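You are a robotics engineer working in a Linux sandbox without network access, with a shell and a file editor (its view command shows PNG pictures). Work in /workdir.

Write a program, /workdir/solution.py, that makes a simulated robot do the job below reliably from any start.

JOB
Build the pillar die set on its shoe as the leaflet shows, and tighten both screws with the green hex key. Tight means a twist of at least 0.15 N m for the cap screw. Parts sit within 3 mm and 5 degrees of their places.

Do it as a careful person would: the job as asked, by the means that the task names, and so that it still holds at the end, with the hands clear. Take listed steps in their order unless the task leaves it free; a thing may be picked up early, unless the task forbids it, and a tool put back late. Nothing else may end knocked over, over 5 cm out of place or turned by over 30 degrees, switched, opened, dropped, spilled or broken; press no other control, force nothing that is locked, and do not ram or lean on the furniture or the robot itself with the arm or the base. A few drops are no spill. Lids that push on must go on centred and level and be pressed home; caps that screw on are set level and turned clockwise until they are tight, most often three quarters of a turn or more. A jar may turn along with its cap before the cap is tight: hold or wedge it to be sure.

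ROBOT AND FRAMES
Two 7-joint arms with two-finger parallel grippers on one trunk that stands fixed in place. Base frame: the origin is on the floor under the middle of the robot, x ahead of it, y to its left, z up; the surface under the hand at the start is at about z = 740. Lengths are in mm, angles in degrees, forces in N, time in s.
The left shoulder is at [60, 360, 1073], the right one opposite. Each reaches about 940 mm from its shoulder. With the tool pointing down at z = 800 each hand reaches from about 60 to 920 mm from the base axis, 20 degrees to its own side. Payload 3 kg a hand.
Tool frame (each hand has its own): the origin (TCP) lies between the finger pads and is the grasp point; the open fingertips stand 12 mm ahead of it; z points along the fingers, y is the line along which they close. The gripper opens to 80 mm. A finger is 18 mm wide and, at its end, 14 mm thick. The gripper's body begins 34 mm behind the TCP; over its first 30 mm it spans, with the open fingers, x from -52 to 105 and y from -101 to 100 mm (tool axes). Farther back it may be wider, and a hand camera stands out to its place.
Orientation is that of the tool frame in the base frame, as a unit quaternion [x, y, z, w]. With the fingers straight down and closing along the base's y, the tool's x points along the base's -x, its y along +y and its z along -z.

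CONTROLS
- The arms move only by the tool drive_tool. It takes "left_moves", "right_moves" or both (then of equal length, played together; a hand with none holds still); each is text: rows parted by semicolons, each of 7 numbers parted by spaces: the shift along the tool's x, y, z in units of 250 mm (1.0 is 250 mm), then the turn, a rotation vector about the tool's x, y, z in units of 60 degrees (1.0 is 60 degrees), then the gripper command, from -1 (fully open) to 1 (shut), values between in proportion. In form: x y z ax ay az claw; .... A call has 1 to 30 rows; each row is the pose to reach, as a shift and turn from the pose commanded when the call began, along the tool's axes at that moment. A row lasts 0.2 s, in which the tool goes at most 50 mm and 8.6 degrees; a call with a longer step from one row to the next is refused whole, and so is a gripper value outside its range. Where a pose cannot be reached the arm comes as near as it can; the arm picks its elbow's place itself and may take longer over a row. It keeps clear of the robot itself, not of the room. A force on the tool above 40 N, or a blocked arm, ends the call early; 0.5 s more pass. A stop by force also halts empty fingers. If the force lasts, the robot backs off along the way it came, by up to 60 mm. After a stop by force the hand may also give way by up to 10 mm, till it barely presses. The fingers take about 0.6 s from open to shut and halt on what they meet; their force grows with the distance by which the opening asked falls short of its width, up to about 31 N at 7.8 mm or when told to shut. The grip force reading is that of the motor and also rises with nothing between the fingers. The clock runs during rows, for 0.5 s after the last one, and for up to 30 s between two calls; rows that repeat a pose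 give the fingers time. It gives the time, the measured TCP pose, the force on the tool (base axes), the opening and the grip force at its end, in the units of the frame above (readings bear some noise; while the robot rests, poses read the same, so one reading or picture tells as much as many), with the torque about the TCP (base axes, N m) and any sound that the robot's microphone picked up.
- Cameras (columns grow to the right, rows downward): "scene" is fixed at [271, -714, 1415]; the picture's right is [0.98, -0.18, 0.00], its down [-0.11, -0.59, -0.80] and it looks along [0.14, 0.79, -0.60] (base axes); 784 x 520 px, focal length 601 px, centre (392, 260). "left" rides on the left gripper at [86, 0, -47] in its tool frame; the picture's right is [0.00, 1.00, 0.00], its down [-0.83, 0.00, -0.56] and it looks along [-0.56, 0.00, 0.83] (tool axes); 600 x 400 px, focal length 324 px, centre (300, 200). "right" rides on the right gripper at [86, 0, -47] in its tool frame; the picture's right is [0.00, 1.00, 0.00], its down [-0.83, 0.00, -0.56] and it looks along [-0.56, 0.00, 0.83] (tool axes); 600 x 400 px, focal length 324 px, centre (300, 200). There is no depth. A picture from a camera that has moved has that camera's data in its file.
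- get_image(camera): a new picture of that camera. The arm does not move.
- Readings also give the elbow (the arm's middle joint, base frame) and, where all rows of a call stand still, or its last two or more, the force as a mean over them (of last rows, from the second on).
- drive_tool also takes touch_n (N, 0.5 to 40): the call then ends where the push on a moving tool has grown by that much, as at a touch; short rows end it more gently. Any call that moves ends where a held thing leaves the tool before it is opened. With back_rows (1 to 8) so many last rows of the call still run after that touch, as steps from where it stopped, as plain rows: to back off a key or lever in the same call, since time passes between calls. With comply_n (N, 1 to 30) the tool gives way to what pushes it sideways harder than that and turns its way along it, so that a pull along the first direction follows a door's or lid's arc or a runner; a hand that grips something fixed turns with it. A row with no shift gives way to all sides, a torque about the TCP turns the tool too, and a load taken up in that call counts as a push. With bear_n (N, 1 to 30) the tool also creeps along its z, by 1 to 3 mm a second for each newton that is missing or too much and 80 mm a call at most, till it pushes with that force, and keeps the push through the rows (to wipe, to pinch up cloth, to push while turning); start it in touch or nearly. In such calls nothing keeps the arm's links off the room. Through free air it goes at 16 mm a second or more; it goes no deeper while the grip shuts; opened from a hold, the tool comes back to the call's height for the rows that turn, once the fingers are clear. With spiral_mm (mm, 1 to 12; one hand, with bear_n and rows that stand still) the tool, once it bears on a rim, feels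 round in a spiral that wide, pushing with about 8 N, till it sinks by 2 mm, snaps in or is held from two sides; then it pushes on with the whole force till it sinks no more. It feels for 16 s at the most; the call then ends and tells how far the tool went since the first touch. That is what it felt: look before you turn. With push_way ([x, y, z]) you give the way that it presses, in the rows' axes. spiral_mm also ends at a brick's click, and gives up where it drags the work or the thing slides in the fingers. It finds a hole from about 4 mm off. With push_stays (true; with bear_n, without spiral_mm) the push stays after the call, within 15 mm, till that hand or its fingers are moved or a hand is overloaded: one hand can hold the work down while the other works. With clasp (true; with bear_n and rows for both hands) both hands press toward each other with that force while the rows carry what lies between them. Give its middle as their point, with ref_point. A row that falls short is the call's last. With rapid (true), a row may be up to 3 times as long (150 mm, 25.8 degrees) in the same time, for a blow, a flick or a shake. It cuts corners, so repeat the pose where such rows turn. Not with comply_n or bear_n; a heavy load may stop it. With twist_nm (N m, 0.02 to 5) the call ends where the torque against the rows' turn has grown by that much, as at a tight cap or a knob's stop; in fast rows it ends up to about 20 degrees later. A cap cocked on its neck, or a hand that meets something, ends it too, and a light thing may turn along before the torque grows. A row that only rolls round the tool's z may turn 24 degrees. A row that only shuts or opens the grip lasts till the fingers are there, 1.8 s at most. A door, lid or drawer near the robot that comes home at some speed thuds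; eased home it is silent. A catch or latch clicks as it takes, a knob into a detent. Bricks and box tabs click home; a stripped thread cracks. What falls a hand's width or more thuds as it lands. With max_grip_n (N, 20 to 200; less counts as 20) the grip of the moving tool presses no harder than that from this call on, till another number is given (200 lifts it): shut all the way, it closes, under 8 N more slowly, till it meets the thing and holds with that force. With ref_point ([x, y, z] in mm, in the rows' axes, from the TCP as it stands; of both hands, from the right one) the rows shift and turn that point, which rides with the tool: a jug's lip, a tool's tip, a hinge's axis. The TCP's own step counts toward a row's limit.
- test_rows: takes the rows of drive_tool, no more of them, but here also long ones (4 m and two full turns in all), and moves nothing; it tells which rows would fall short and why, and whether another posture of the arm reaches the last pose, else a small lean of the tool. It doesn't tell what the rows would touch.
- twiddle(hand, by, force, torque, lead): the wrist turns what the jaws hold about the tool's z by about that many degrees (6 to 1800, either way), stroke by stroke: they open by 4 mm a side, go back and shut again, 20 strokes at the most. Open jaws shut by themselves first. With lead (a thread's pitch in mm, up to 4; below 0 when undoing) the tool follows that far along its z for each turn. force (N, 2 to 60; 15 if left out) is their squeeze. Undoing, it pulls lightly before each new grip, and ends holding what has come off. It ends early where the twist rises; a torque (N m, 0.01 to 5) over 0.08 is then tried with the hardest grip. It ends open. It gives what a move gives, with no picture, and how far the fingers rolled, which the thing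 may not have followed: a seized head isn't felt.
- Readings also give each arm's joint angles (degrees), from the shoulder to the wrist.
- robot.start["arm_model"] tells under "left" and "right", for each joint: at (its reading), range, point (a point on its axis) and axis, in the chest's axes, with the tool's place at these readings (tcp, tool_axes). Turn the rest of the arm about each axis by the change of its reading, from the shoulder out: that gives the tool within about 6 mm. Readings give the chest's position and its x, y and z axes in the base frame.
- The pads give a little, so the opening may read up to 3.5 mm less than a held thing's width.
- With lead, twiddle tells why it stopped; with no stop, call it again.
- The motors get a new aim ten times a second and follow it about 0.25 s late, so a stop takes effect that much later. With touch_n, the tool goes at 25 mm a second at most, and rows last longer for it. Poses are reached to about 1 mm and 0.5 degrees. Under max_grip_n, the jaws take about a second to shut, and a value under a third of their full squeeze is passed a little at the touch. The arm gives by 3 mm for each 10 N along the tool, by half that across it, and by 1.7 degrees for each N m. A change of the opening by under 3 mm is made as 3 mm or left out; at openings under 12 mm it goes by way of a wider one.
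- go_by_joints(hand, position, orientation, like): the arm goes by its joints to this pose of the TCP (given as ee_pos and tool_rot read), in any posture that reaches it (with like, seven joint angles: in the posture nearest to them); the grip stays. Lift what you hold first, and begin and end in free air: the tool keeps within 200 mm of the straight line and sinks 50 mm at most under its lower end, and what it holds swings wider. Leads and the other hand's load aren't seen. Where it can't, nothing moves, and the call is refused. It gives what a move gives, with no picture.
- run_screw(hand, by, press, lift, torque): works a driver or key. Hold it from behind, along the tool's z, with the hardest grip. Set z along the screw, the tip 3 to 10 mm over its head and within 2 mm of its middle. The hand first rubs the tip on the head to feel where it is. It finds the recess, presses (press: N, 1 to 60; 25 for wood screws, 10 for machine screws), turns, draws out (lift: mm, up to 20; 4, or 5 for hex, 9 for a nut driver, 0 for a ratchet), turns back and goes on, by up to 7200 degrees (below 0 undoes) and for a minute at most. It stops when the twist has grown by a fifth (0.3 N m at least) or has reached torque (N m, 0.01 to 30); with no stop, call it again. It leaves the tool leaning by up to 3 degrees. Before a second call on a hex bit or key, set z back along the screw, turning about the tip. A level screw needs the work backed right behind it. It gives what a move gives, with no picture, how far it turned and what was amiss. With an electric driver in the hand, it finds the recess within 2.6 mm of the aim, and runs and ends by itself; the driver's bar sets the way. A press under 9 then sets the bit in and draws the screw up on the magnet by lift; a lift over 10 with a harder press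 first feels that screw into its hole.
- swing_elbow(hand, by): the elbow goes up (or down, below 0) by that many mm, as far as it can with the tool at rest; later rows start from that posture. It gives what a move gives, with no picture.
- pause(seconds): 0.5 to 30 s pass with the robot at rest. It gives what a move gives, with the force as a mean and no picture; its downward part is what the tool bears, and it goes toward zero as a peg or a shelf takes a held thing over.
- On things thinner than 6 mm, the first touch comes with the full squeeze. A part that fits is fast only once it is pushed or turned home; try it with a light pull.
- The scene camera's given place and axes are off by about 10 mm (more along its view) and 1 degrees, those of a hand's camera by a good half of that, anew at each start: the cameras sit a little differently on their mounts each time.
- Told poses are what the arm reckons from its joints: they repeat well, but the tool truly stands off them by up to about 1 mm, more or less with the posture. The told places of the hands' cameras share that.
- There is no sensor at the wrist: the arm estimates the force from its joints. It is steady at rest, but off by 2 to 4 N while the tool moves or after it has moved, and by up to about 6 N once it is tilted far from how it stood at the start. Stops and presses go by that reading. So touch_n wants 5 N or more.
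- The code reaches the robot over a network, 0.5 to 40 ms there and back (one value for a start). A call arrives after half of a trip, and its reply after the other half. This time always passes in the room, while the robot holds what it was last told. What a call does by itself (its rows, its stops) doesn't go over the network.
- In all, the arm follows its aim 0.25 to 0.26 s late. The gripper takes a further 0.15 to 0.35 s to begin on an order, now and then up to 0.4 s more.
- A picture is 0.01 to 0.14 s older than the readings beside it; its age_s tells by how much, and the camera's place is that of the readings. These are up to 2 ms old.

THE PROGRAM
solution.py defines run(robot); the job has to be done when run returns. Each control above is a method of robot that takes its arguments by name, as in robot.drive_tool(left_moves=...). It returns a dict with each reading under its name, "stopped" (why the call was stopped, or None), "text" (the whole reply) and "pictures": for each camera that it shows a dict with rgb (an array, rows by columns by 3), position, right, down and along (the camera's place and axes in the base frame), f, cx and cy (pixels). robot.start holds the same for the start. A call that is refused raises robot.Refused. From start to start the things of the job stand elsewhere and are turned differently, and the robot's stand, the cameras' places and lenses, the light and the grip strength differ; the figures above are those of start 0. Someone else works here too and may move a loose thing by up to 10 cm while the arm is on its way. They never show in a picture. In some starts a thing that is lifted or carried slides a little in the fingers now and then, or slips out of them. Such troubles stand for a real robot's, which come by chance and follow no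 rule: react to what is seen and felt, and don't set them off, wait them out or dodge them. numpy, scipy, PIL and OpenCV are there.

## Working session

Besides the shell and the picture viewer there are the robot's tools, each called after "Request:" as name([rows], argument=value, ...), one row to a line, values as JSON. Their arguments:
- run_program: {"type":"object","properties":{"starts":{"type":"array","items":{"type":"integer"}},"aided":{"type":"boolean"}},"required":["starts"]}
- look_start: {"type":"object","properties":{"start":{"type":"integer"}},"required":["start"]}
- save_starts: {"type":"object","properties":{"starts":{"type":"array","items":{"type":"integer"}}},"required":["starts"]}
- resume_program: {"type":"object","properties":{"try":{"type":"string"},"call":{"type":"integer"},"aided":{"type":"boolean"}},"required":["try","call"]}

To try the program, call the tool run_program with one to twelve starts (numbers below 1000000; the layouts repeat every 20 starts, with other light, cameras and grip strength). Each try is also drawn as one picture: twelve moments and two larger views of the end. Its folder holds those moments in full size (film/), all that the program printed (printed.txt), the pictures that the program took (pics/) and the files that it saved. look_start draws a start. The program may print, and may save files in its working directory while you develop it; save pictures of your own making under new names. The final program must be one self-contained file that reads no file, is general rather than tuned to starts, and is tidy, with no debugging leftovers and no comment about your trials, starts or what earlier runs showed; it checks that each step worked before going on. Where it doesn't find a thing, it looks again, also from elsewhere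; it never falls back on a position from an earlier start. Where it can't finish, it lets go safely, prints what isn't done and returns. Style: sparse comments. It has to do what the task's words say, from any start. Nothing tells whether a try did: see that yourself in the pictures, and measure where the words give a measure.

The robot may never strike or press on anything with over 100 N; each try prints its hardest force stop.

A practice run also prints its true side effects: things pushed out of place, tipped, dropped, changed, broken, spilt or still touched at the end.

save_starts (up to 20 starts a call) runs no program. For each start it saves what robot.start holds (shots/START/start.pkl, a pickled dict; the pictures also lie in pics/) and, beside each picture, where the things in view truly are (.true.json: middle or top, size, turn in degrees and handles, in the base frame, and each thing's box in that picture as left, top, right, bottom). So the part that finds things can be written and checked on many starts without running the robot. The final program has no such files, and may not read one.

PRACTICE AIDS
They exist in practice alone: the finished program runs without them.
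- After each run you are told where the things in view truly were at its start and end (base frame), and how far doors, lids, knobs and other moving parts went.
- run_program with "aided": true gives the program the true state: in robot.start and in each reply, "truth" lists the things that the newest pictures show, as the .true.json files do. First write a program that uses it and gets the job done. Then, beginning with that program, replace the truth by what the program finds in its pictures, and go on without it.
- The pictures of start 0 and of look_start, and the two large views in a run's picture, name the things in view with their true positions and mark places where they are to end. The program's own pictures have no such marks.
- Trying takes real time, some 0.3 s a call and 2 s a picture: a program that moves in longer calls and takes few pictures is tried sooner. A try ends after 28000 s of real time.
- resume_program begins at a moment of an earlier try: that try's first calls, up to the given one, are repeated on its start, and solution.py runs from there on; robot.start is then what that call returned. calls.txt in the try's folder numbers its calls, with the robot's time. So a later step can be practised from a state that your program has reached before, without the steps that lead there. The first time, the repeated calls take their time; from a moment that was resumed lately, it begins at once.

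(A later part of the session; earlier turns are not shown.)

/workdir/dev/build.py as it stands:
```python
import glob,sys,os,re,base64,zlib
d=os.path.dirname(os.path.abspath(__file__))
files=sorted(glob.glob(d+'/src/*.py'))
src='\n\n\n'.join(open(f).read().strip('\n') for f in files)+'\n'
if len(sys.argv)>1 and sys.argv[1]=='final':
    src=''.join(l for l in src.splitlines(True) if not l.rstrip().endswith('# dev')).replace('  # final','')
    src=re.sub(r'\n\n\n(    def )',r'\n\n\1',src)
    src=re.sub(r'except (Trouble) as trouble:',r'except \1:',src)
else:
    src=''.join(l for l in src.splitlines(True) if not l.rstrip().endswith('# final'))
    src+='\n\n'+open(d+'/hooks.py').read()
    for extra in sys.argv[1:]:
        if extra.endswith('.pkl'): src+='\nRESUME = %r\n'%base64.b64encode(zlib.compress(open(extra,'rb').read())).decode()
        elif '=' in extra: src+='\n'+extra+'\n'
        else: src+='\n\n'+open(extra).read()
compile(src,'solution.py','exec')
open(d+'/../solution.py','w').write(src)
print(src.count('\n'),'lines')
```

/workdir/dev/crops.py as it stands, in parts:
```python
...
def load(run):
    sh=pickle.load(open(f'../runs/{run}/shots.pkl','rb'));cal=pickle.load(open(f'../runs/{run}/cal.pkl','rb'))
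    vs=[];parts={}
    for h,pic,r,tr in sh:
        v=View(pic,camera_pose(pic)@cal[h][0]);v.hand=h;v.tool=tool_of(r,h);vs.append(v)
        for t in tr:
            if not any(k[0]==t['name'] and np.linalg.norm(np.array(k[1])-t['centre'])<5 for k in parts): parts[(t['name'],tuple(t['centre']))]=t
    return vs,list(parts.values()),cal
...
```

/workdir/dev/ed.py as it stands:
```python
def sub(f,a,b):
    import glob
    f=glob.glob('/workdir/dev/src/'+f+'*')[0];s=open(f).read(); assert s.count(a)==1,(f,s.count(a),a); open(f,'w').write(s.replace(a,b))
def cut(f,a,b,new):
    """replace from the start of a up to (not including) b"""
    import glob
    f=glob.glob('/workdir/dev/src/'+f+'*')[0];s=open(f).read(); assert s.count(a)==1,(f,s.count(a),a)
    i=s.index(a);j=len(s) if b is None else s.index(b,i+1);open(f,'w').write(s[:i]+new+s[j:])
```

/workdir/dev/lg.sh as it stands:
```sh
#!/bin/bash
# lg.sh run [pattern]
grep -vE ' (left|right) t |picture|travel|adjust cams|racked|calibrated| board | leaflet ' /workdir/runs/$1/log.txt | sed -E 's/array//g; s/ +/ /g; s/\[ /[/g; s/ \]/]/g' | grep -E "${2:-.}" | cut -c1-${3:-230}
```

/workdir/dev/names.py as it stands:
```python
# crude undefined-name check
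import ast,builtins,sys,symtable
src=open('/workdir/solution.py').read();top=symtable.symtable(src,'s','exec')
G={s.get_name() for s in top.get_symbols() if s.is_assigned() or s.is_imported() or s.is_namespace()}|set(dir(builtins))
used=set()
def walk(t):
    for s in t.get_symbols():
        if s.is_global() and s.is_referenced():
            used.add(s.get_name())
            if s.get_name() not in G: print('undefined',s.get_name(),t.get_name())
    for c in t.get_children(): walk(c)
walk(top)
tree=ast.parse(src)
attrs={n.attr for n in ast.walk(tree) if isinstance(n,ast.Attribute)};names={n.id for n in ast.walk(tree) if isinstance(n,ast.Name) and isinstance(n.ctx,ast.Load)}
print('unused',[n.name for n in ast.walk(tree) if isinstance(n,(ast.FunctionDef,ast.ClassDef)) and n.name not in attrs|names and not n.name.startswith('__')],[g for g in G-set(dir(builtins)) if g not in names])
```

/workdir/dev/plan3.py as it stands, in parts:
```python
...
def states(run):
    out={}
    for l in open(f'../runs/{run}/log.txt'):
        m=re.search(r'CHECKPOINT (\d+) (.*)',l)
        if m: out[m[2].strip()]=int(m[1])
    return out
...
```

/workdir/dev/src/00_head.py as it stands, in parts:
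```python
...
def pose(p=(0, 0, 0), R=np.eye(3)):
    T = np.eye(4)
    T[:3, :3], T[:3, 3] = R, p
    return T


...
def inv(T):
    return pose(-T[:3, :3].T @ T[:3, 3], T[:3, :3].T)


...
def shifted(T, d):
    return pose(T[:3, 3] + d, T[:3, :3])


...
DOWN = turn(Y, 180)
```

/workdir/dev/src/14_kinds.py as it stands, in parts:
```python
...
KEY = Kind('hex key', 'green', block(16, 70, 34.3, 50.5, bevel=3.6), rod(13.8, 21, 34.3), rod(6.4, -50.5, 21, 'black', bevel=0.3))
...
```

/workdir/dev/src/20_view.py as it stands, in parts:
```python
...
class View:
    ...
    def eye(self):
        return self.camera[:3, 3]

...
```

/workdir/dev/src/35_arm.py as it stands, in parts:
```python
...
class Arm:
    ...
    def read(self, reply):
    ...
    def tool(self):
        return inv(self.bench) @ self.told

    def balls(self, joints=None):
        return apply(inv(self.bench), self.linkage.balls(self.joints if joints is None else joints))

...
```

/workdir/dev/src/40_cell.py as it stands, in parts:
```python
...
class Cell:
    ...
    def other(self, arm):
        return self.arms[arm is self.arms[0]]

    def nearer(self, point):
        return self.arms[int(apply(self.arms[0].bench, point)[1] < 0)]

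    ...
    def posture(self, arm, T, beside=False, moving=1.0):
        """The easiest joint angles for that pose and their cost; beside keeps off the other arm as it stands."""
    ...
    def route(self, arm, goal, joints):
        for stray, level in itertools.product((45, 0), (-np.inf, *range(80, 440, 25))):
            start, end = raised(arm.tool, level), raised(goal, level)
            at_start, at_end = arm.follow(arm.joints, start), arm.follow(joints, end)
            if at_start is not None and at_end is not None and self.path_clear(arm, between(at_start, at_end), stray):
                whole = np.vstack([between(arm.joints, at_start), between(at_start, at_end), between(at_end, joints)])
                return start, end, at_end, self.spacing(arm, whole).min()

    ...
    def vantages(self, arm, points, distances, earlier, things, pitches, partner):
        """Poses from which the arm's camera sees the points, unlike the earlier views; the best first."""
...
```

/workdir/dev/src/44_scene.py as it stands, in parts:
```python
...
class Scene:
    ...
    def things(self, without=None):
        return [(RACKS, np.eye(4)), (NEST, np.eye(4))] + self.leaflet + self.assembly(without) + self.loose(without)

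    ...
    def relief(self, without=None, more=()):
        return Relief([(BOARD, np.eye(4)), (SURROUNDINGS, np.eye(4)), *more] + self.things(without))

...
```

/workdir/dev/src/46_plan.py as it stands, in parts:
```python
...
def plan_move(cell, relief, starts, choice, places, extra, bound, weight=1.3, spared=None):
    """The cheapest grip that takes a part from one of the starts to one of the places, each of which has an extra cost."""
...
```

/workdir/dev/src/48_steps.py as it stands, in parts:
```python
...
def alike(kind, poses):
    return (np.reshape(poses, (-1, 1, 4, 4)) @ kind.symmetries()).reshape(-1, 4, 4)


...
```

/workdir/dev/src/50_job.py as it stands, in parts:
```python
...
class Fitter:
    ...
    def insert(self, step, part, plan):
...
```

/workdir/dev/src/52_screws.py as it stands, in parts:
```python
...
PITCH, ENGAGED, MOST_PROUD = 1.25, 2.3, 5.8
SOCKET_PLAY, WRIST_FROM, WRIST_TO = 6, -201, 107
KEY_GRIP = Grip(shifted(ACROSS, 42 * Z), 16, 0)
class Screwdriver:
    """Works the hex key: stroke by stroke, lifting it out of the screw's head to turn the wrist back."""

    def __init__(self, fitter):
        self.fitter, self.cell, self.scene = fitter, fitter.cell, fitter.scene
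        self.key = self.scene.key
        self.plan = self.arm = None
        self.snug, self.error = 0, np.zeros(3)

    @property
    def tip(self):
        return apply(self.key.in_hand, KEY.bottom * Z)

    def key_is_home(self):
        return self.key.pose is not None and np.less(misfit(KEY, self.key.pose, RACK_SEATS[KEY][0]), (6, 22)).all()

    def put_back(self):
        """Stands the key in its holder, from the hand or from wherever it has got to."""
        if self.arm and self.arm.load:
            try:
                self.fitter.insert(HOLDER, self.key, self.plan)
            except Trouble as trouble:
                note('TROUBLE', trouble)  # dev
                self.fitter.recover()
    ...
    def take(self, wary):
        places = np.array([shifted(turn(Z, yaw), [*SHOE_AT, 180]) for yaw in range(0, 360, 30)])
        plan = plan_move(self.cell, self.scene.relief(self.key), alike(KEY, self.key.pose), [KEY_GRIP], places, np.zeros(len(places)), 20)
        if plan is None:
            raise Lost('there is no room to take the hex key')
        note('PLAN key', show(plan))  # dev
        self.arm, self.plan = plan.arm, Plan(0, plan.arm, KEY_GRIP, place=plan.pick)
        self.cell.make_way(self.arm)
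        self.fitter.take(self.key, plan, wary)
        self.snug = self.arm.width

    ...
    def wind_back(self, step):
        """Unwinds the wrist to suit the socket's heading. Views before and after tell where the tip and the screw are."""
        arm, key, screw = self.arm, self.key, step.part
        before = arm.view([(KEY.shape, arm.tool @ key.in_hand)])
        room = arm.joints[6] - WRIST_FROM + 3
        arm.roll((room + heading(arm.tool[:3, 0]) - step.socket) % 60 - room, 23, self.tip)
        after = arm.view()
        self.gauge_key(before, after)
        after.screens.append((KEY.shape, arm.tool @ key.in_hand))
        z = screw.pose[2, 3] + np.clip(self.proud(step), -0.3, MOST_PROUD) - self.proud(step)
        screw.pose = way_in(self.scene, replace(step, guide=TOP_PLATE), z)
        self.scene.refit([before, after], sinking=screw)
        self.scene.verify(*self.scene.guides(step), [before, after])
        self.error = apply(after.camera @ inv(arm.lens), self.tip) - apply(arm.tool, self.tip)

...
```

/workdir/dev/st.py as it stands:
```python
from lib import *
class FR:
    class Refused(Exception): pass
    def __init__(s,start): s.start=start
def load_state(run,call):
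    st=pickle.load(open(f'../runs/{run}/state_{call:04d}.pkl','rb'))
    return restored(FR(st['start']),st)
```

```bash
cd /workdir/dev; grep -E ' c(68[5-9]|69[0-9]|70[0-9]|71[0-9]|72[0-9]) ' ../runs/025_start154/log.txt | grep -v -E 'adjust|refit' | cut -c1-260 | head -70; python3 - <<'E'
import pickle
s=pickle.load(open('/workdir/shots/0/start.pkl','rb'))
for side in ('left','right'): print([j['range'] for j in s['arm_model'][side]['joints']] if 'joints' in s['arm_model'][side] else s['arm_model'][side])
E
cat src/30_kin.py
```

```text
1903.7 c685 picture 119 left
1903.7 c685    key 0.77 [ 1.04 -0.19 92.36] 119 0.5
1904.1 c685 SCREW cap screw on the left [-24.    27.2  105.06] proud 5.37 error [-0.31  0.07 -0.  ] [(array([-24.16,  -0.17,  85.48]), -0.3), (array([-23.67,  -0.52, 111.5 ]), -0.4)]
1907.4 c686 left t 1003.5 at [-23.59  28.5  214.36] F [-0.1 -0.5  0.9] w 15.7 q [-61. -99.  73. 135.  84. 108. 119.] 
1918.4 c687 left t 1005.2 at [-24.5   27.9  209.76] F [-1.2 -1.5  0.2] w 15.7 q [-61. -99.  74. 135.  85. 108. 119.] 
1918.4 c687    S down 0 tip [-24.41  27.54 117.4 ] depth 1.67 F [-1.2 -1.5  0.2] M 0.12 yaw -45.7 q7 118.8 w 15.7 []
1927.2 c688 left t 1006.1 at [-24.09  29.4  212.26] F [-1.6 -1.8 -1.1] w 15.7 q [-60. -98.  74. 136.  84. 107. 119.] 
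1930.7 c689 left t 1007.6 at [-24.39  28.4  213.76] F [ 0.2 -1.  -0. ] w 15.7 q [-56. -81.  78. 136.  75.  91.  92.] 
1942.2 c690 left t 1009.5 at [-23.6   27.5  211.36] F [ 1.3 -0.4  0.2] w 15.7 q [-56. -80.  78. 136.  75.  91.  92.] stopped in row 6 (left hand): the force on the tool changed by as much as was asked; the commanded pose now lies on the row's line, as far alon
1942.2 c690    S down 30 tip [-23.38  26.32 119.  ] depth 0.06 F [ 1.3 -0.4  0.2] M 0.15 yaw -75.1 q7 91.9 w 15.7 ["stopped in row 6 (left hand): the force on the tool changed by as much as was asked; the commanded pose now lies on the row's line, as far along
1948.0 c691 left t 1010.4 at [-24.29  28.2  214.26] F [ 0.1 -1.1 -1.1] w 15.7 q [-56. -80.  78. 136.  75.  91.  92.] 
1950.5 c692 left t 1011.5 at [-23.49  28.9  213.96] F [ 0.1 -0.5 -1. ] w 15.7 q [-56. -79.  78. 136.  74.  90.  77.] 
1967.2 c693 left t 1013.4 at [-24.1   28.8  210.26] F [-0.5 -0.5 -1.2] w 15.7 q [-55. -79.  79. 136.  74.  89.  77.] stopped in row 7 (left hand): the force on the tool changed by as much as was asked; the commanded pose now lies on the row's line, as far alon
1967.2 c693    S down 45 tip [-23.79  27.66 117.91] depth 1.16 F [-0.5 -0.5 -1.2] M 0.14 yaw -90.3 q7 76.7 w 15.7 ["stopped in row 7 (left hand): the force on the tool changed by as much as was asked; the commanded pose now lies on the row's line, as far along
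1972.8 c694 left t 1014.4 at [-23.89  28.7  213.36] F [-0.  -1.5 -0.7] w 15.7 q [-55. -79.  78. 136.  74.  90.  77.] 
1976.2 c695 left t 1015.9 at [-23.99  28.5  213.46] F [0.6 1.1 0.4] w 15.7 q [-56. -81.  78. 136.  75.  92. 106.] 
1990.0 c696 left t 1017.8 at [-24.8   27.6  210.37] F [1.8 3.2 0.7] w 15.7 q [-56. -81.  78. 136.  75.  92. 107.] stopped in row 7 (left hand): the force on the tool changed by as much as was asked; the commanded pose now lies on the row's line, as far along a
1990.0 c696    S down 15 tip [-24.01  27.46 118.  ] depth 1.06 F [1.8 3.2 0.7] M 0.04 yaw -60.1 q7 106.9 w 15.7 ["stopped in row 7 (left hand): the force on the tool changed by as much as was asked; the commanded pose now lies on the row's line, as far along a
1994.7 c697 left t 1019.1 at [-25.08  27.8  217.17] F [2.3  2.2  0.39] w 15.7 q [-56. -81.  78. 136.  74.  92. 107.] 
1996.8 c698 left t 1020.3 at [-24.96  27.9  222.07] F [ 0.7  1.4 -0.6] w 15.7 q [-56. -81.  77. 136.  74.  92. 107.] 
1998.6 c699 left t 1021.2 at [-24.8   28.   243.97] F [ 0.5  1.4 -0. ] w 15.7 q [-56. -80.  74. 135.  72.  94. 107.] 
1998.6 c699 travel left [-22.62  27.34 241.43] level 244.0 241.0 spacing 210.0 [ 22.  -9.  15. 141.   3.  48.  34.]
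2009.0 c700 left t 1024.3 at [-22.91  27.1  241.46] F [ 1.8   0.5  -0.11] w 15.7 q [ 20.  -9.  16. 141.   3.  48.  34.] 
2012.1 c701 left t 1025.3 at [-23.11  27.1  241.26] F [1.7 0.6 0.1] w 15.7 q [ 20.  -9.  16. 141.   3.  48.  34.] 
2013.6 c702 picture 120 left
2023.8 c703 left t 1029.2 at [-23.71  29.2  241.66] F [ 1.8  -0.4  -0.61] w 15.7 q [-63. -99.  70. 134.  82. 111. 118.] 
2025.5 c704 left t 1030.2 at [-23.91  29.2  241.86] F [ 1.8  -0.3  -0.71] w 15.7 q [-63. -99.  70. 134.  82. 111. 118.] 
2026.7 c705 picture 121 left
2026.8 c705    key 0.77 [ 0.89 -0.08 92.19] 121 0.4
2027.2 c705 SCREW cap screw on the left [-24.2   27.11 104.81] proud 5.11 error [-0.34  0.18  0.12] [(array([-24.17,  -0.02,  85.5 ]), -0.3), (array([-23.65,  -0.4 , 111.51]), -0.3)]
2030.3 c706 left t 1032.1 at [-24.09  29.6  213.26] F [ 1.4 -1.3 -0.1] w 15.7 q [-61. -99.  73. 136.  85. 108. 118.] 
2032.0 c707 left t 1033.0 at [-24.09  29.3  212.26] F [ 2.2  -0.8   0.69] w 15.7 q [-61. -99.  74. 136.  85. 108. 118.] 
2032.0 c707    S down 0 tip [-23.82  28.4  120.08] depth -1.38 F [ 2.2  -0.8   0.69] M 0.11 yaw -45.7 q7 118.5 w 15.7 []
2033.9 c708 left t 1034.0 at [-23.98  29.6  215.06] F [ 2.   -0.9  -0.81] w 15.7 q [-61. -99.  73. 136.  84. 108. 118.] 
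2037.3 c709 left t 1035.5 at [-24.39  27.5  213.36] F [ 0.3 -1.3  1.1] w 15.7 q [-56. -81.  78. 136.  75.  92.  92.] 
2048.6 c710 left t 1037.4 at [-24.5   28.   210.36] F [0.4 0.9 0.3] w 15.7 q [-56. -81.  78. 136.  75.  91.  92.] stopped in row 7 (left hand): the force on the tool changed by as much as was asked; the commanded pose now lies on the row's line, as far along a
2048.6 c710    S down 30 tip [-24.35  27.33 118.17] depth 0.52 F [0.4 0.9 0.3] M 0.02 yaw -75.1 q7 91.8 w 15.7 ["stopped in row 7 (left hand): the force on the tool changed by as much as was asked; the commanded pose now lies on the row's line, as far along as
2052.7 c711 left t 1038.5 at [-24.39  27.9  213.66] F [ 0.8  0.7 -0.8] w 15.7 q [-56. -81.  78. 136.  75.  91.  92.] 
2054.9 c712 left t 1039.6 at [-23.29  27.8  212.96] F [-0.2  0.2  0.3] w 15.7 q [-56. -80.  78. 136.  74.  90.  77.] 
2069.4 c713 left t 1041.2 at [-23.6   28.1  210.46] F [-0.6  0.4  1.3] w 15.7 q [-56. -79.  79. 136.  74.  90.  77.] stopped in row 5 (left hand): the force on the tool changed by as much as was asked; the commanded pose now lies on the row's line, as far alon
2069.4 c713    S down 45 tip [-23.79  27.49 118.27] depth 0.43 F [-0.6  0.4  1.3] M 0.17 yaw -90.1 q7 77.1 w 15.7 ["stopped in row 5 (left hand): the force on the tool changed by as much as was asked; the commanded pose now lies on the row's line, as far along
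2076.1 c714 left t 1042.3 at [-23.79  28.1  212.96] F [1.4 1.  0.6] w 15.7 q [-56. -79.  78. 136.  74.  90.  77.] 
2080.0 c715 left t 1043.9 at [-24.49  27.6  213.06] F [-0.3  0.4 -0.1] w 15.7 q [-56. -82.  78. 136.  76.  92. 107.] 
2098.0 c716 left t 1045.9 at [-24.8   27.5  210.17] F [-0.2  0.9 -0.8] w 15.7 q [-56. -82.  78. 136.  75.  92. 107.] stopped in row 7 (left hand): the force on the tool changed by as much as was asked; the commanded pose now lies on the row's line, as far alon
2098.0 c716    S down 15 tip [-24.18  27.43 117.98] depth 0.72 F [-0.2  0.9 -0.8] M 0.03 yaw -60.2 q7 106.8 w 15.7 ["stopped in row 7 (left hand): the force on the tool changed by as much as was asked; the commanded pose now lies on the row's line, as far alon
2105.7 c717 left t 1047.2 at [-24.88  27.4  217.57] F [-0.2 -0.2 -0.8] w 15.7 q [-56. -81.  78. 136.  75.  92. 107.] 
2108.9 c718 left t 1048.3 at [-24.97  27.5  221.97] F [-1.  -0.6 -0.5] w 15.7 q [-56. -81.  77. 136.  74.  92. 107.] 
2111.4 c719 left t 1049.2 at [-24.6   27.8  244.26] F [-0.5 -0.2  0.2] w 15.7 q [-56. -80.  74. 135.  72.  94. 107.] 
2111.4 c719 travel left [-22.95  27.07 240.89] level 244.0 241.0 spacing 209.0 [ 21.  -9.  15. 141.   3.  47.  34.]
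2120.3 c720 left t 1052.3 at [-22.41  26.9  240.66] F [-0.1 -0.5  1.4] w 15.7 q [ 21.  -9.  16. 141.   3.  48.  34.] 
2122.2 c721 left t 1053.3 at [-22.41  26.9  240.96] F [ 0.  -0.6  1.3] w 15.7 q [ 20.  -9.  16. 141.   3.  48.  34.] 
2123.4 c722 picture 122 left
2138.9 c723 left t 1057.4 at [-24.11  28.3  241.16] F [-0.3 -0.3  1.4] w 15.7 q [-62. -99.  70. 134.  82. 110. 118.] 
2140.9 c724 left t 1058.4 at [-24.11  28.3  241.26] F [-0.3 -0.3  1.3] w 15.7 q [-62. -99.  70. 134.  82. 110. 118.] 
2142.4 c725 picture 123 left
2142.4 c725    key 0.78 [ 0.65 -0.07 92.08] 123 0.4
2142.8 c725 SCREW cap screw on the left [-23.98  27.36 104.78] proud 5.06 error [-0.6   0.5  -0.09] [(array([-24.1 ,   0.  ,  85.53]), -0.3), (array([-23.6 ,  -0.38, 111.52]), -0.3)]
2147.9 c726 left t 1060.5 at [-24.19  28.9  213.06] F [ 1.6 -0.3  0.2] w 15.7 q [-61. -99.  73. 135.  84. 108. 119.] 
2171.8 c727 left t 1062.6 at [-23.91  28.6  206.96] F [ 0.1 -0.7 -0.2] w 15.7 q [-60. -99.  74. 136.  86. 108. 119.] 
2171.8 c727    S down 0 tip [-23.31  27.66 114.88] depth 3.98 F [ 0.1 -0.7 -0.2] M 0.1 yaw -45.8 q7 118.6 w 15.7 []
2171.8 c727    S fast tip [-23.31  27.66 114.88] depth 3.98 F [ 0.1 -0.7 -0.2] M 0.1 yaw -45.8 q7 118.6 w 15.7 []
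2184.2 c728 left t 1063.3 at [-23.91  28.6  206.96] F [ 0.2 -0.7 -0.5] w 15.7 q [-60. -99.  74. 136.  86. 107. 119.] 
2196.2 c729 left t 1064.6 at [-22.99  28.3  214.26] F [ 1.69 -0.9  -2.01] w 15.7 q [-60. -97.  74. 136.  84. 106. 119.] 
{'at': [4.54, -26.58, 4.8, 149.38, 2.55, 57.14, 7.45], 'range': [[-164.0, 164.0], [-99.0, 99.0], [-164.0, 164.0], [6.0, 174.0], [-164.0, 164.0], [-33.0, 179.0], [-209.0, 119.0]], 'point': [[60.0, 360.0, 0.0], [60.0, 360.0, 0.0], [-81.0, 371.2, 282.6], [-8.2, 358.5, 319.4], [355.5, 307.2, 180.3], [355.5, 307.2, 180.3], [442.8, 295.8, 73.3]], 'axis': [[0.0, 0.0, -1.0], [0.0792, 0.9969, 0.0], [0.4461, -0.0354, -0.8943], [0.1536, 0.9874, 0.0375], [-0.833, 0.109, 0.5424], [0.1297, 0.9916, 0.0001], [-0.0002, 0.0, 1.0]], 'slides': [False, False, False, False, False, False, False], 'tcp': [442.8, 295.8, -26.7], 'tool_axes': [[-1.0, 0.0001, -0.0002], [0.0001, 1.0, 0.0], [0.0002, 0.0, -1.0]]}
{'at': [18.27, -9.64, 5.48, 125.55, 1.0, 64.06, 23.25], 'range': [[-164.0, 164.0], [-99.0, 99.0], [-164.0, 164.0], [6.0, 174.0], [-164.0, 164.0], [-33.0, 179.0], [-209.0, 119.0]], 'point': [[60.0, -360.0, 0.0], [60.0, -360.0, 0.0], [9.7, -376.6, 311.5], [84.1, -343.7, 325.3], [434.0, -192.0, 231.5], [434.0, -192.0, 231.5], [514.9, -157.3, 124.5]], 'axis': [[0.0, 0.0, 1.0], [-0.3136, 0.9496, 0.0], [-0.1591, -0.0525, 0.9859], [-0.4015, 0.9157, -0.016], [0.8263, 0.3546, -0.4375], [-0.3945, 0.9189, -0.0003], [0.0, -0.0003, -1.0]], 'slides': [False, False, False, False, False, False, False], 'tcp': [514.9, -157.3, 24.5], 'tool_axes': [[-1.0, 0.0002, 0.0], [0.0002, 1.0, -0.0003], [0.0, -0.0003, -1.0]]}

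# ---------------------------------------------------------------- kinematics

def spin(axis, q):
    K = np.cross(np.eye(3), axis)
    q = np.asarray(q)[..., None, None]
    return np.eye(3) + np.sin(q) * K + (1 - np.cos(q)) * (K @ K)


def times(R, v):
    return np.einsum('...ij,...j->...i', R, v)


def one_axis(axis, p, q):
    return np.arctan2(dot(cross(p, q), axis), dot(p, q) - dot(p, axis) * dot(q, axis))


def two_axes(a, b, p, q, branch):
    """Angles about a and b, b first, that take p to q; nan where there are none."""
    c = a @ b
    u, v = (c * dot(p, b) - dot(q, a)) / (c * c - 1), (c * dot(q, a) - dot(p, b)) / (c * c - 1)
    square = (dot(p, p) - u * u - v * v - 2 * u * v * c) / (1 - c * c)
    w = branch * np.sqrt(np.where(square >= 0, square, np.nan))
    middle = u[..., None] * a + v[..., None] * b + w[..., None] * np.cross(a, b)
    return one_axis(a, middle, q), one_axis(b, p, middle)


class Linkage:
    """One arm's joints in the base frame, with balls that cover its links."""

    def __init__(self, model, chest):
        self.rest = np.array(model['at'])
        self.low, self.high = np.array(model['range']).T
        self.points = apply(chest, model['point'])
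        self.axes = unit(model['axis']) @ chest[:3, :3].T
        self.tool = chest @ pose(model['tcp'], Rotation.from_matrix(np.array(model['tool_axes']).T).as_matrix())
        shoulder, elbow, wrist = self.points[[0, 3, 4]]
        balls = [(2, shoulder + t * (self.points[2] - shoulder), 75) for t in (0, 0.4, 0.8)] + [(3, elbow, 95)]
        balls += [(4, wrist + t * self.axes[4] * np.sign((elbow - wrist) @ self.axes[4]), 68) for t in (100, 190, 280)]
        balls += [(5, wrist + t * self.axes[5], r) for t, r in ((-70, 60), (0, 62), (70, 60))]
        balls += [(6, apply(self.tool, [0, 0, -z]), r) for z, r in ((135, 52), (200, 55), (255, 52))]
        balls += [(7, apply(self.tool, p), r) for p, r in (((0, -70, -70), 48), ((0, 70, -70), 48), ((0, 0, -60), 56),
                                                           ((92, 0, -66), 26), ((0, -48, -8), 26), ((0, 48, -8), 26))]
        self.ball_link, self.ball_at, self.ball_radius = (np.array(c) for c in zip(*balls))

    def frames(self, q):
        q = np.radians(np.asarray(q, float) - self.rest)
        R, t = np.broadcast_to(np.eye(3), q.shape[:-1] + (3, 3)), np.zeros(q.shape[:-1] + (3,))
        out = [(R, t)]
        for i in range(7):
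            S = spin(self.axes[i], q[..., i])
            R, t = R @ S, t + times(R, self.points[i] - S @ self.points[i])
            out.append((R, t))
        return out

    def tool_poses(self, q):
        R, t = self.frames(q)[7]
        T = np.tile(np.eye(4), t.shape[:-1] + (1, 1))
        T[..., :3, :3], T[..., :3, 3] = R, t
        return T @ self.tool

    def balls(self, q):
        frames = self.frames(q)
        return np.stack([frames[k][0] @ p + frames[k][1] for k, p in zip(self.ball_link, self.ball_at)], -2)

    def postures(self, T):
        """A sample of all the joint angles that put the tool at T."""
        a, (shoulder, elbow, wrist, hand) = self.axes, self.points[[0, 3, 4, 6]]
        q7 = np.radians(np.repeat(np.arange(self.low[6] + 3, self.high[6] - 2, 2.5), 4) - self.rest[6])
        flip_wrist, flip_shoulder = np.resize([1, 1, -1, -1], len(q7)), np.resize([1, -1], len(q7))
        whole, back = T @ inv(self.tool), spin(a[6], -q7)
        R, t = whole[:3, :3] @ back, apply(whole, hand - back @ hand)
        u, v = wrist - elbow, shoulder - elbow
        u, v = u - (u @ a[3]) * a[3], v - (v @ a[3]) * a[3]
        reach = R @ wrist + t - shoulder
        cosine = (u @ u + v @ v - dot(reach, reach)) / (2 * np.linalg.norm(u) * np.linalg.norm(v))
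        folded = one_axis(a[3], u, v)
        q4 = folded - np.sign(folded) * np.arccos(np.where(np.abs(cosine) <= 1, cosine, np.nan))
        q5, q6 = two_axes(a[4], a[5], times(R.transpose(0, 2, 1), shoulder - t) - wrist,
                          spin(a[3], -q4) @ (shoulder - elbow) + elbow - wrist, flip_wrist)
        upper = R @ (spin(a[3], q4) @ spin(a[4], q5) @ spin(a[5], q6)).transpose(0, 2, 1)
        q1, q2 = two_axes(a[0], a[1], np.tile(a[2], (len(q7), 1)), upper @ a[2], flip_shoulder)
        q3 = one_axis(a[2], a[1], (spin(a[1], -q2) @ spin(a[0], -q1) @ upper) @ a[1])
        q = (np.degrees(np.c_[q1, q2, q3, q4, q5, q6, q7]) + self.rest - self.low) % 360 + self.low
        return q[(q <= self.high).all(1)]

    def follow(self, q, T):
        """The joint angles at which the arm, coming from q, puts the tool at T; None where it can't."""
        for _ in range(30):
            frames = self.frames(q)
            tool = pose(*frames[7][::-1]) @ self.tool
            miss = twist_between(tool, T) * np.repeat([1, 300], 3)
            if np.linalg.norm(miss) < 1:
                return q
            R, t = (np.array(column) for column in zip(*frames[:7]))
            axes = times(R, self.axes)
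            J = np.c_[cross(axes, tool[:3, 3] - times(R, self.points) - t), 300 * axes].T
            step = np.degrees(J.T @ np.linalg.solve(J @ J.T + 100 * np.eye(6), miss))
            q = np.clip(q + step * min(1, 12 / np.abs(step).max()), self.low + 3, self.high - 3)

    def strain(self, q):
        """Grows as joints near their ends, the arm straightens or the elbow leaves its place."""
        room = np.minimum(q - self.low, self.high - q)
        room[..., 3] = np.minimum(room[..., 3] * 2.5, q[..., 3] - 35)
        ends = (np.maximum(30 - room, 0) ** 2).sum(-1) / 300 + 100 * (room.min(-1) < 6)
        swung = (np.maximum(np.abs(q[..., [0, 2]]) - [70, 50], 0) ** 2).sum(-1) / 100
        return ends + swung + (q[..., 2] / 60) ** 2 + (q[..., 0] / 100) ** 2 + (q[..., 4] / 130) ** 2
```

```bash
cd /workdir/dev; grep -h 'PLAN key' ../runs/02[2345]*/log.txt | awk '{print $6}' | sort | uniq -c; grep 'PLAN key' ../runs/025_start154/log.txt; cat > /tmp/e.py <<'E'
import sys,re; sys.path.insert(0,'/workdir/dev')
from ed import *
f='/workdir/dev/src/52_screws.py';s=open(f).read()
s=''.join(l if '# dev' in l else l.replace('arm.joints[6]','arm.wrist') for l in s.splitlines(True))
open(f,'w').write(s)
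sub('52_',"SOCKET_PLAY, WRIST_FROM, WRIST_TO = 6, -201, 107","SOCKET_PLAY, WRIST_FROM, WRIST_TO = 6, 8, 316")
sub('35_',"""    def balls(self, joints=None):""","""    @property
    def wrist(self):
        \"\"\"How far the wrist has rolled from its end stop in the sense that drives a screw in.\"\"\"
        same_way = self.linkage.axes[6] @ self.linkage.tool[:3, 2] > 0
        return self.joints[6] - self.linkage.low[6] if same_way else self.linkage.high[6] - self.joints[6]

    def balls(self, joints=None):""")
sub('52_',"""        plan = plan_move(self.cell, self.scene.relief(self.key), alike(KEY, self.key.pose), [KEY_GRIP], places, np.zeros(len(places)), 20)
""","""        task = self.cell, self.scene.relief(self.key), alike(KEY, self.key.pose), [KEY_GRIP], places, np.zeros(len(places)), 20
        plan = plan_move(*task, spared=self.cell.other(self.cell.nearer(self.key.pose[:3, 3]))) or plan_move(*task)
""")
E
python3 /tmp/e.py; grep -n wrist src/52*; for s in 143 147 158; do echo == $s; ./lg.sh 025_start$s 'STUCK|SCREW|S proof|S slow|SQUARE|TROUBLE' 175 | tail -22; done
```

```text
      1 l
     24 r
1846.6 c667 PLAN key  0.6 l g0.0 w16 pick 0.3  -0/-180 o30 place 0.2   0/ 150 [-25   0 180] t0
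3971.6 c999 PLAN key  0.6 r g0.0 w16 pick 0.2  -5/-179 o30 place 0.4   0/-150 [-25   0 180] t0
4654.9 c1132 PLAN key  0.4 r g0.0 w16 pick 0.1  -5/-180 o30 place 0.3   0/ 180 [-25   0 180] t0
9:    """Works the hex key: stroke by stroke, lifting it out of the screw's head to turn the wrist back."""
78:        """Unwinds the wrist to suit the socket's heading. Views before and after tell where the tip and the screw are."""
81:        room = arm.wrist - WRIST_FROM + 3
119:        stopped = self.arm.roll(min(24, WRIST_TO + 6 - self.arm.wrist), 2, self.tip, bear_n=7, twist_nm=0.3)
124:        """Turns as far as the wrist goes, slowly where the head nears the plate; tells whether the screw came tight."""
125:        arm, screw, start = self.arm, step.part, self.arm.wrist
129:        if to_the_end and not stopped and WRIST_TO - arm.wrist > 30:
130:            stopped = arm.roll(min(WRIST_TO - arm.wrist, 246), 8.4, self.tip, bear_n=7, twist_nm=0.35)
132:        screw.pose = shifted(screw.pose, -Z * PITCH * (arm.wrist - start) / 360)
== 143
2501.3 c755 SCREW cap screw on the right [-24.88 -26.46 103.76] proud 4.15 error [-0.08 0.05 0.03] [(([-25.02, 0.42, 85.22]), 0.1), (([-24.96, 0.36, 111.41]), -0.3)]
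2621.2 c767 SCREW cap screw on the right [-25.06 -26.38 102.84] proud 3.21 error [-0.17 -0.25 -0.02] [(([-25.15, 0.61, 85.21]), 0.1), (([-24.91, 0.58, 111.43]), -0.0)]
2722.2 c779 SCREW cap screw on the right [-25.11 -26.35 102.] proud 2.35 error [-0.23 -0.34 -0.02] [(([-25.07, 0.64, 85.18]), 0.1), (([-24.82, 0.62, 111.45]), 0.0)]
2838.0 c791 SCREW cap screw on the right [-25.01 -26.37 101.22] proud 1.56 error [-0.31 -0.48 0.16] [(([-25. , 0.68, 85.18]), 0.1), (([-24.76, 0.63, 111.46]), -0.0)]
2937.7 c795 S slow tip [-24.39 -26.62 109.87] depth 5.19 F [-3.2 -2.79 6.3] M -0.25 yaw 104.5 q7 105.7 w 15.6 []
2991.5 c804 SCREW cap screw on the right [-24.95 -26.27 100.21] proud 0.52 error [-0.2 -0.34 0.09] [(([-24.98, 0.53, 85.19]), 0.0), (([-24.92, 0.79, 111.49]), 0.1)]
3117.7 c807 S slow tip [-24.19 -26.23 109.34] depth 4.77 F [-3.4 -0.5 1.4] M -0.18 yaw -178.2 q7 30.5 w 15.6 ['stopped in row 29 (right hand): the torque grew by the amount as
3155.7 c809 S proof tip [-23.82 -26.3 109.44] depth 3.91 F [-2. -0.6 -1.] M -0.03 yaw -179.8 q7 32.2 w 15.6 ['stopped in row 6 (right hand): the torque grew by the amount aske
3196.7 c818 SCREW cap screw on the right [-25.76 -26.18 99.76] proud 0.11 error [-0.29 -0.31 0.04] [(([-24.94, 0.83, 85.23]), -2.1), (([-24.86, 0.61, 111.45]), -1.9)]
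3220.7 c824 SCREW cap screw on the left [-23.89 28.09 102.87] proud 3.25 error [-0.16 -0.13 0.07] [(([-24.93, 0.93, 85.26]), -2.2), (([-24.84, 1.05, 111.42]), -2.2)]
3308.8 c836 SCREW cap screw on the left [-23.98 28.19 102.03] proud 2.41 error [-0.42 0.05 0.41] [(([-24.94, 1.22, 85.26]), -2.1), (([-24.79, 1.13, 111.43]), -2.1)]
3410.4 c848 SCREW cap screw on the left [-23.96 28.29 101.22] proud 1.61 error [-0.21 -0.14 0.4] [(([-24.89, 1.35, 85.26]), -2.1), (([-24.76, 1.2 , 111.41]), -2.1)]
3501.9 c860 SCREW cap screw on the left [-24.05 28.47 100.52] proud 0.92 error [-0.07 -0.19 0.3] [(([-25. , 1.28, 85.25]), -2.0), (([-24.9 , 1.22, 111.4]), -2.0)]
3594.6 c864 S slow tip [-23.03 28.6 109.22] depth 5.0 F [-0.7 -1.1 5.6] M 0.14 yaw 118.9 q7 94.7 w 15.6 []
3614.4 c866 STUCK [-0.2 -2.1 -6.4]
3637.5 c874 SCREW cap screw on the left [-24.24 28.43 99.7] proud 0.1 error [-0.32 -0.11 0.21] [(([-25.19, 1.48, 85.26]), -1.9), (([-25.05, 1.35, 111.4]), -2.0)]
3663.3 c877 S slow tip [-23.53 28.39 109.4] depth 4.09 F [-2.5 -0.1 0.3] M -0.01 yaw -7.7 q7 -127.4 w 15.6 ['stopped in row 3 (right hand): the torque grew by the amount asked
3695.7 c879 S proof tip [-22.93 28.44 109.3] depth 4.14 F [-1.9 -1.2 1.6] M -0.06 yaw -9.4 q7 -125.8 w 15.6 ['stopped in row 6 (right hand): the torque grew by the amount aske
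3726.8 c888 SCREW cap screw on the left [-23.82 28.16 99.68] proud 0.06 error [-0.19 0.17 0.41] [(([-24.98, 1.12, 85.25]), -2.6), (([-24.72, 1.05, 111.42]), -2.5)]
3788.7 c907 SQUARE (1.1061709828381694, 2.563433028465559) [(' plate', ([-25. , 0.64, 85.26])), ('e bush', ([-23.56, 65.71, 87.31])), ('e bush', ([-26.03, -64.32, 87.4])), (' 
3864.1 c931 SQUARE (1.9153382423657954, 0.27421571625307606) [(' plate', ([-23.08, -0.33, 85.28])), ('e bush', ([-23.88, 64.81, 87.3])), ('e bush', ([-25.4 , -64.29, 87.39])),
3932.5 c954 SQUARE (0.9676015176457112, 0.39327021417944164) [(' plate', ([-24.07, -0.23, 85.16])), ('e bush', ([-24.28, 64.72, 87.29])), ('e bush', ([-25.28, -64.05, 87.38]))
== 147
2921.6 c800 S slow tip [-25.08 -26.35 110.62] depth 4.32 F [0.98 -2.11 8.7] M -0.11 yaw 119.7 q7 105.7 w 15.6 []
2968.9 c809 SCREW cap screw on the right [-25.28 -26.48 100.12] proud 0.41 error [-0.11 -0.04 0.22] [(([-25.18, 0.69, 85.17]), -0.2), (([-25.5 , 1.34, 111.51]), -0.2)]
3110.5 c812 S slow tip [-24.87 -26.22 109.85] depth 4.05 F [1.58 -4.01 8.8] M 0.09 yaw 179.7 q7 46.2 w 15.6 []
3142.3 c815 STUCK [0.7 -1.5 -4.]
3161.1 c822 SCREW cap screw on the right [-25.06 -26.38 99.66] proud -0.01 error [-0.05 -0.29 0.12] [(([-24.97, 0.77, 85.18]), -0.2), (([-25.34, 0.79, 111.47]), -0.3)]
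3214.1 c825 S slow tip [-24.7 -25.74 109.82] depth 3.73 F [1. 0.3 -1.1] M 0.02 yaw 1.2 q7 -133.8 w 15.6 ['stopped in row 9 (right hand): the torque grew by the amount asked; t
3239.1 c827 S proof tip [-24.46 -25.97 109.72] depth 3.61 F [-0.1 -1.1 -0.5] M 0.04 yaw 0.3 q7 -133.1 w 15.6 ['stopped in row 6 (right hand): the torque grew by the amount ask
3267.5 c836 SCREW cap screw on the right [-25.87 -26.47 99.99] proud 0.31 error [0.03 -0.16 0.33] [(([-25.03, 0.45, 85.22]), -2.3), (([-25.16, 0.62, 111.47]), -2.3)]
3293.1 c842 SCREW cap screw on the left [-23.98 27.37 102.58] proud 2.96 error [-0.77 0.13 0.16] [(([-25.17, 0.3 , 85.23]), -2.5), (([-25.32, 0.63, 111.41]), -2.6)]
3381.3 c854 SCREW cap screw on the left [-23.94 27.56 101.73] proud 2.15 error [-0.68 0.22 0.05] [(([-25.12, 0.43, 85.21]), -2.5), (([-25.26, 0.71, 111.38]), -2.6)]
3483.7 c866 SCREW cap screw on the left [-23.94 27.64 100.98] proud 1.42 error [-0.67 0.21 -0.05] [(([-25.1 , 0.56, 85.2]), -2.5), (([-25.26, 0.79, 111.36]), -2.7)]
3560.4 c870 S slow tip [-23.51 27.22 110.66] depth 4.37 F [0.59 -2.01 5.8] M -0.16 yaw 123.6 q7 105.3 w 15.6 []
3600.4 c879 SCREW cap screw on the left [-23.87 27.62 100.27] proud 0.73 error [-0.22 -0.34 -0.21] [(([-24.95, 0.62, 85.22]), -2.5), (([-25.05, 0.71, 111.35]), -2.7)]
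3683.4 c882 S slow tip [-22.73 27.44 109.81] depth 4.67 F [1.3 -1.6 -0.1] M -0.1 yaw -107.0 q7 -21.8 w 15.6 ['stopped in row 23 (right hand): the torque grew by the amount ask
3721.6 c884 S proof tip [-21.91 27.5 110.01] depth 3.87 F [1.2 -4. -1.3] M 0.14 yaw -117.6 q7 -11.5 w 15.6 ['stopped in row 11 (right hand): the torque grew by the amount aske
3740.0 c886 STUCK [0.3 -1.19 -4.]
3755.4 c894 SCREW cap screw on the left [-23.82 27.91 99.45] proud -0.09 error [-0.15 -0.38 0.08] [(([-24.92, 0.91, 85.25]), -2.5), (([-25.1 , 0.89, 111.34]), -2.7)]
3777.7 c897 S slow tip [-23.06 28.47 109.81] depth 3.55 F [0.8 -2.9 -2.1] M 0.07 yaw 59.0 q7 -184.2 w 15.6 ['stopped in row 3 (right hand): the torque grew by the amount asked
3801.7 c899 S proof tip [-23.08 28.35 109.92] depth 3.42 F [0.1 -2.7 -0.9] M -0.08 yaw 57.6 q7 -182.4 w 15.6 ['stopped in row 5 (right hand): the torque grew by the amount ask
3828.2 c908 SCREW cap screw on the left [-23.69 27.77 99.54] proud -0.03 error [0.14 -0.13 0.3] [(([-24.86, 0.79, 85.29]), -2.6), (([-24.93, 0.85, 111.37]), -2.8)]
3886.0 c927 SQUARE (0.8862723749154056, 2.892500680171821) [(' plate', ([-25.05, 0.67, 85.3])), ('e bush', ([-22.33, 64.05, 87.54])), ('e bush', ([-26.1 , -63.9 , 87.68])), ('
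3945.9 c949 SQUARE (0.2274837592070189, 0.31519031662853336) [(' plate', ([-25.09, -0.5 , 85.29])), ('e bush', ([-22.33, 63.83, 87.52])), ('e bush', ([-25.08, -64.22, 87.69]))
== 158
2079.6 c640 SCREW cap screw on the right [-24.52 -26.14 104.51] proud 4.91 error [-0.08 -0.31 -0.06] [(([-24.63, 0.71, 85.15]), 0.1), (([-24.71, 1.23, 111.4]), 0.1)]
2212.1 c655 SCREW cap screw on the right [-24.7 -26.26 103.62] proud 3.98 error [0.02 -0.26 0.05] [(([-24.35, 0.47, 85.19]), -0.2), (([-24.74, 1.5 , 111.44]), 0.1)]
2365.2 c667 SCREW cap screw on the right [-24.62 -26.38 102.24] proud 2.58 error [-0.2 -0.34 0.16] [(([-24.33, 0.43, 85.25]), -0.1), (([-24.72, 1.54, 111.46]), 0.1)]
2478.8 c679 SCREW cap screw on the right [-24.51 -26.47 101.27] proud 1.53 error [0.01 -0.33 0.29] [(([-24.55, 0.47, 85.13]), 0.1), (([-24.61, 1.63, 111.54]), 0.1)]
2585.0 c683 S slow tip [-24.07 -26.7 110.08] depth 4.9 F [0.1 -1.59 6.9] M -0.19 yaw 111.3 q7 106.9 w 15.6 []
2640.5 c692 SCREW cap screw on the right [-24.6 -26.46 100.24] proud 0.42 error [-0.13 -0.33 -0.02] [(([-24.62, 0.51, 85.05]), 0.1), (([-24.64, 1.69, 111.62]), 0.1)]
2739.2 c695 S slow tip [-24.05 -26.34 109.21] depth 5.05 F [0. -1.89 6.1] M -0.11 yaw 171.0 q7 47.6 w 15.6 []
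2783.1 c704 SCREW cap screw on the right [-24.53 -26.21 99.63] proud -0.18 error [-0.03 -0.41 0.11] [(([-24.54, 0.94, 85.09]), 0.0), (([-24.76, 1.63, 111.61]), 0.1)]
2852.8 c707 S slow tip [-24.59 -24.68 109.08] depth 4.45 F [-0.4 -0.3 -2.1] M -0.06 yaw -57.3 q7 -84.1 w 15.6 ['stopped in row 15 (right hand): the torque grew by the amount a
2882.5 c709 S proof tip [-24.98 -24.68 109.07] depth 4.06 F [0.5 0.6 -0.5] M -0.07 yaw -60.0 q7 -81.9 w 15.6 ['stopped in row 7 (right hand): the torque grew by the amount ask
2919.2 c718 SCREW cap screw on the right [-25.25 -25.78 99.84] proud 0.02 error [-0.21 -0.71 0.11] [(([-24.75, 1.34, 85.15]), -1.9), (([-24.58, 1.79, 111.62]), -1.6)]
2947.5 c724 SCREW cap screw on the left [-23.74 28.46 102.74] proud 2.93 error [0.05 -0.33 0.27] [(([-24.53, 1.47, 85.17]), -2.0), (([-24.75, 2.3 , 111.61]), -1.9)]
3046.5 c730 STUCK [1.2 -0.01 -4.4]
3066.5 c737 SCREW cap screw on the left [-23.79 28.77 101.72] proud 1.9 error [0.08 -0.01 0.15] [(([-24.54, 1.89, 85.17]), -2.0), (([-24.72, 2.48, 111.61]), -2.0)]
3187.7 c749 SCREW cap screw on the left [-23.8 28.88 100.87] proud 1.05 error [0.05 -0.13 0.33] [(([-24.62, 1.86, 85.14]), -2.0), (([-24.73, 2.5 , 111.62]), -1.9)]
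3304.1 c753 S slow tip [-23.4 28.38 108.92] depth 5.62 F [-0.8 -2.69 8.3] M 0.07 yaw 117.5 q7 106.7 w 15.6 []
3351.9 c762 SCREW cap screw on the left [-23.83 28.9 99.74] proud -0.09 error [0.23 0.08 0.22] [(([-24.66, 1.93, 85.12]), -1.9), (([-24.82, 2.62, 111.63]), -1.8)]
3377.7 c765 S slow tip [-24.16 28.7 109.09] depth 4.43 F [0.3 1.6 -1.7] M 0.05 yaw 52.0 q7 -187.8 w 15.6 ['stopped in row 3 (right hand): the torque grew by the amount asked; 
3411.9 c767 S proof tip [-23.88 28.77 109.09] depth 4.39 F [-0.2 1.4 -0.4] M 0.07 yaw 48.8 q7 -184.6 w 15.6 ['stopped in row 7 (right hand): the torque grew by the amount aske
3441.8 c776 SCREW cap screw on the left [-23.71 29.09 99.61] proud -0.24 error [0.2 0.22 0.6] [(([-24.58, 2.15, 85.07]), -1.8), (([-24.5 , 2.69, 111.65]), -1.7)]
3513.5 c794 SQUARE (2.731336083277227, 1.7904148791112928) [(' plate', ([-24.87, 2.06, 85.08])), ('e bush', ([-22.67, 66.21, 87.48])), ('e bush', ([-25.49, -63.4 , 87.58])), (
3605.8 c817 SQUARE (0.3715898449753936, 0.4848517863874017) [(' plate', ([-24.87, -0.77, 85.15])), ('e bush', ([-22.64, 65.64, 87.48])), ('e bush', ([-25.21, -63.66, 87.56])),
```

```bash
cd /workdir/dev; export OMP_NUM_THREADS=1; python3 names.py; timeout 500 python3 plan3.py 025_start148 2 3 2>&1 | tail; cat > /tmp/d5.py <<'E'
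import sys; sys.path.insert(0,'/workdir/dev')
from plan3 import *
for run in ('025_start154','025_start157','024_start132'):
    job=load_state(run,states(run)['built']);sc=job.scene;cell=job.cell
    t=time.time();r=sc.relief();print('relief',time.time()-t,[a.wrist for a in cell.arms],[a.joints[6] for a in cell.arms])
    for x,y in ((-150, 0), (190, 0), (-90, 430), (-90, -430), (130, 430), (130, -430), (330, 350), (330, -350),(450,550)):
        p=np.array([x,y,0.]);arm=cell.nearer(p)
        V=cell.vantages(arm,p+12*np.vstack([np.eye(3),-np.eye(3)[:2]]),[330],[],sc.things(),(0,16,32),None)
        print(x,y,len(V),[(round(c,1),T[:3,3].round(),cell.route(arm,T,q) is not None) for c,T,q in V[:2]])
    for arm in cell.arms:
        T=inv(arm.bench)@shifted(DOWN,[400,560*arm.sign,1080]);q=cell.posture(arm,T)[0];print('park',cell.route(arm,T,q) is not None)
E
python3 /tmp/d5.py
```

```text
unused ['run'] ['run', 'UPTO']
OK  die plate rest [0. 0. 1.] at [-188.  156.   -6.] 1 1s ['fit 1.4']
OK  die plate rest [-0. -1.  0.] at [ -52. -321.   27.] 1 13s ['fit 8.5']
OK  die plate rest [-1.  0.  0.] at [-66. 338.  14.] 2 11s ['SET16.1', 'fit 6.5']
OK  die button rest [0. 0. 1.] at [ 40. 102.  10.] 1 2s ['fit 3.0']
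OK  die button rest [-1.  0.  0.] at [ -64. -248.   11.] 2 21s ['SET 9.0', 'fit 3.1']
relief 0.0713953971862793 [302.4, 183.1] [-183.4, -25.9]
-150 0 54 [(0.5, array([-53.,   2., 225.]), True), (0.5, array([-59., -32., 225.]), True)]
190 0 44 [(0.4, array([222.,   2., 243.]), True), (0.4, array([220.,  -9., 243.]), True)]
-90 430 50 [(0.4, array([  0., 465., 225.]), True), (0.4, array([-17., 493., 225.]), True)]
-90 -430 46 [(0.1, array([-129., -443.,  251.]), True), (0.1, array([-122., -456.,  251.]), True)]
130 430 51 [(0.3, array([220., 465., 225.]), True), (0.3, array([203., 493., 225.]), True)]
130 -430 54 [(0.1, array([  28., -466.,  230.]), True), (0.2, array([  22., -429.,  230.]), True)]
330 350 41 [(0.3, array([353., 371., 243.]), True), (0.3, array([359., 362., 243.]), True)]
330 -350 26 [(0.3, array([ 222., -349.,  230.]), True), (0.3, array([ 228., -386.,  230.]), True)]
450 550 0 []
park True
park True
relief 0.0769343376159668 [232.6, 64.19999999999999] [-113.6, -144.8]
-150 0 49 [(0.3, array([-77., -61., 224.]), True), (0.4, array([-61., -33., 224.]), True)]
190 0 38 [(10.0, array([219.,  10., 242.]), True), (10.0, array([155., -13., 241.]), True)]
-90 430 45 [(0.3, array([-15., 502., 220.]), True), (0.3, array([  5., 472., 220.]), True)]
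-90 -430 54 [(0.5, array([ -42., -512.,  224.]), True), (0.5, array([ -17., -491.,  224.]), True)]
130 430 53 [(0.3, array([205., 502., 220.]), True), (0.3, array([141., 534., 220.]), False)]
130 -430 54 [(0.3, array([ 203., -491.,  224.]), True), (0.4, array([ 178., -512.,  224.]), True)]
330 350 33 [(0.3, array([305., 451., 220.]), True), (0.3, array([341., 454., 220.]), True)]
330 -350 34 [(0.4, array([ 358., -360.,  242.]), True), (0.4, array([ 353., -370.,  242.]), True)]
450 550 1 [(1.1, array([375., 478., 220.]), True)]
park True
park True
relief 0.07726240158081055 [34.5, 107.8] [84.5, -101.2]
-150 0 54 [(0.2, array([-102.,  -86.,  221.]), True), (0.2, array([-76., -65., 221.]), True)]
190 0 12 [(5.2, array([158.,  -2., 240.]), True), (5.3, array([159.,  10., 240.]), True)]
-90 430 54 [(0.5, array([-180.,  389.,  224.]), True), (0.5, array([-161.,  361.,  224.]), True)]
-90 -430 54 [(0.2, array([ -75., -527.,  221.]), True), (0.2, array([-109., -527.,  221.]), True)]
130 430 41 [(0.5, array([120., 331., 224.]), True), (0.5, array([ 87., 341., 224.]), True)]
130 -430 40 [(0.2, array([  79., -514.,  221.]), True), (0.2, array([ 111., -527.,  221.]), True)]
330 350 1 [(3.0, array([296., 358., 243.]), True)]
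330 -350 1 [(1.8, array([ 298., -352.,  240.]), True)]
450 550 0 []
park True
park True
```

```bash
cd /workdir/dev; python3 build.py; python3 -m py_compile ../solution.py; rm -rf src_bak026; cp -r src src_bak026; df -h /workdir | tail -1
```

```text
2379 lines
/dev/vda        252G  8.0G   74G  10% /
```

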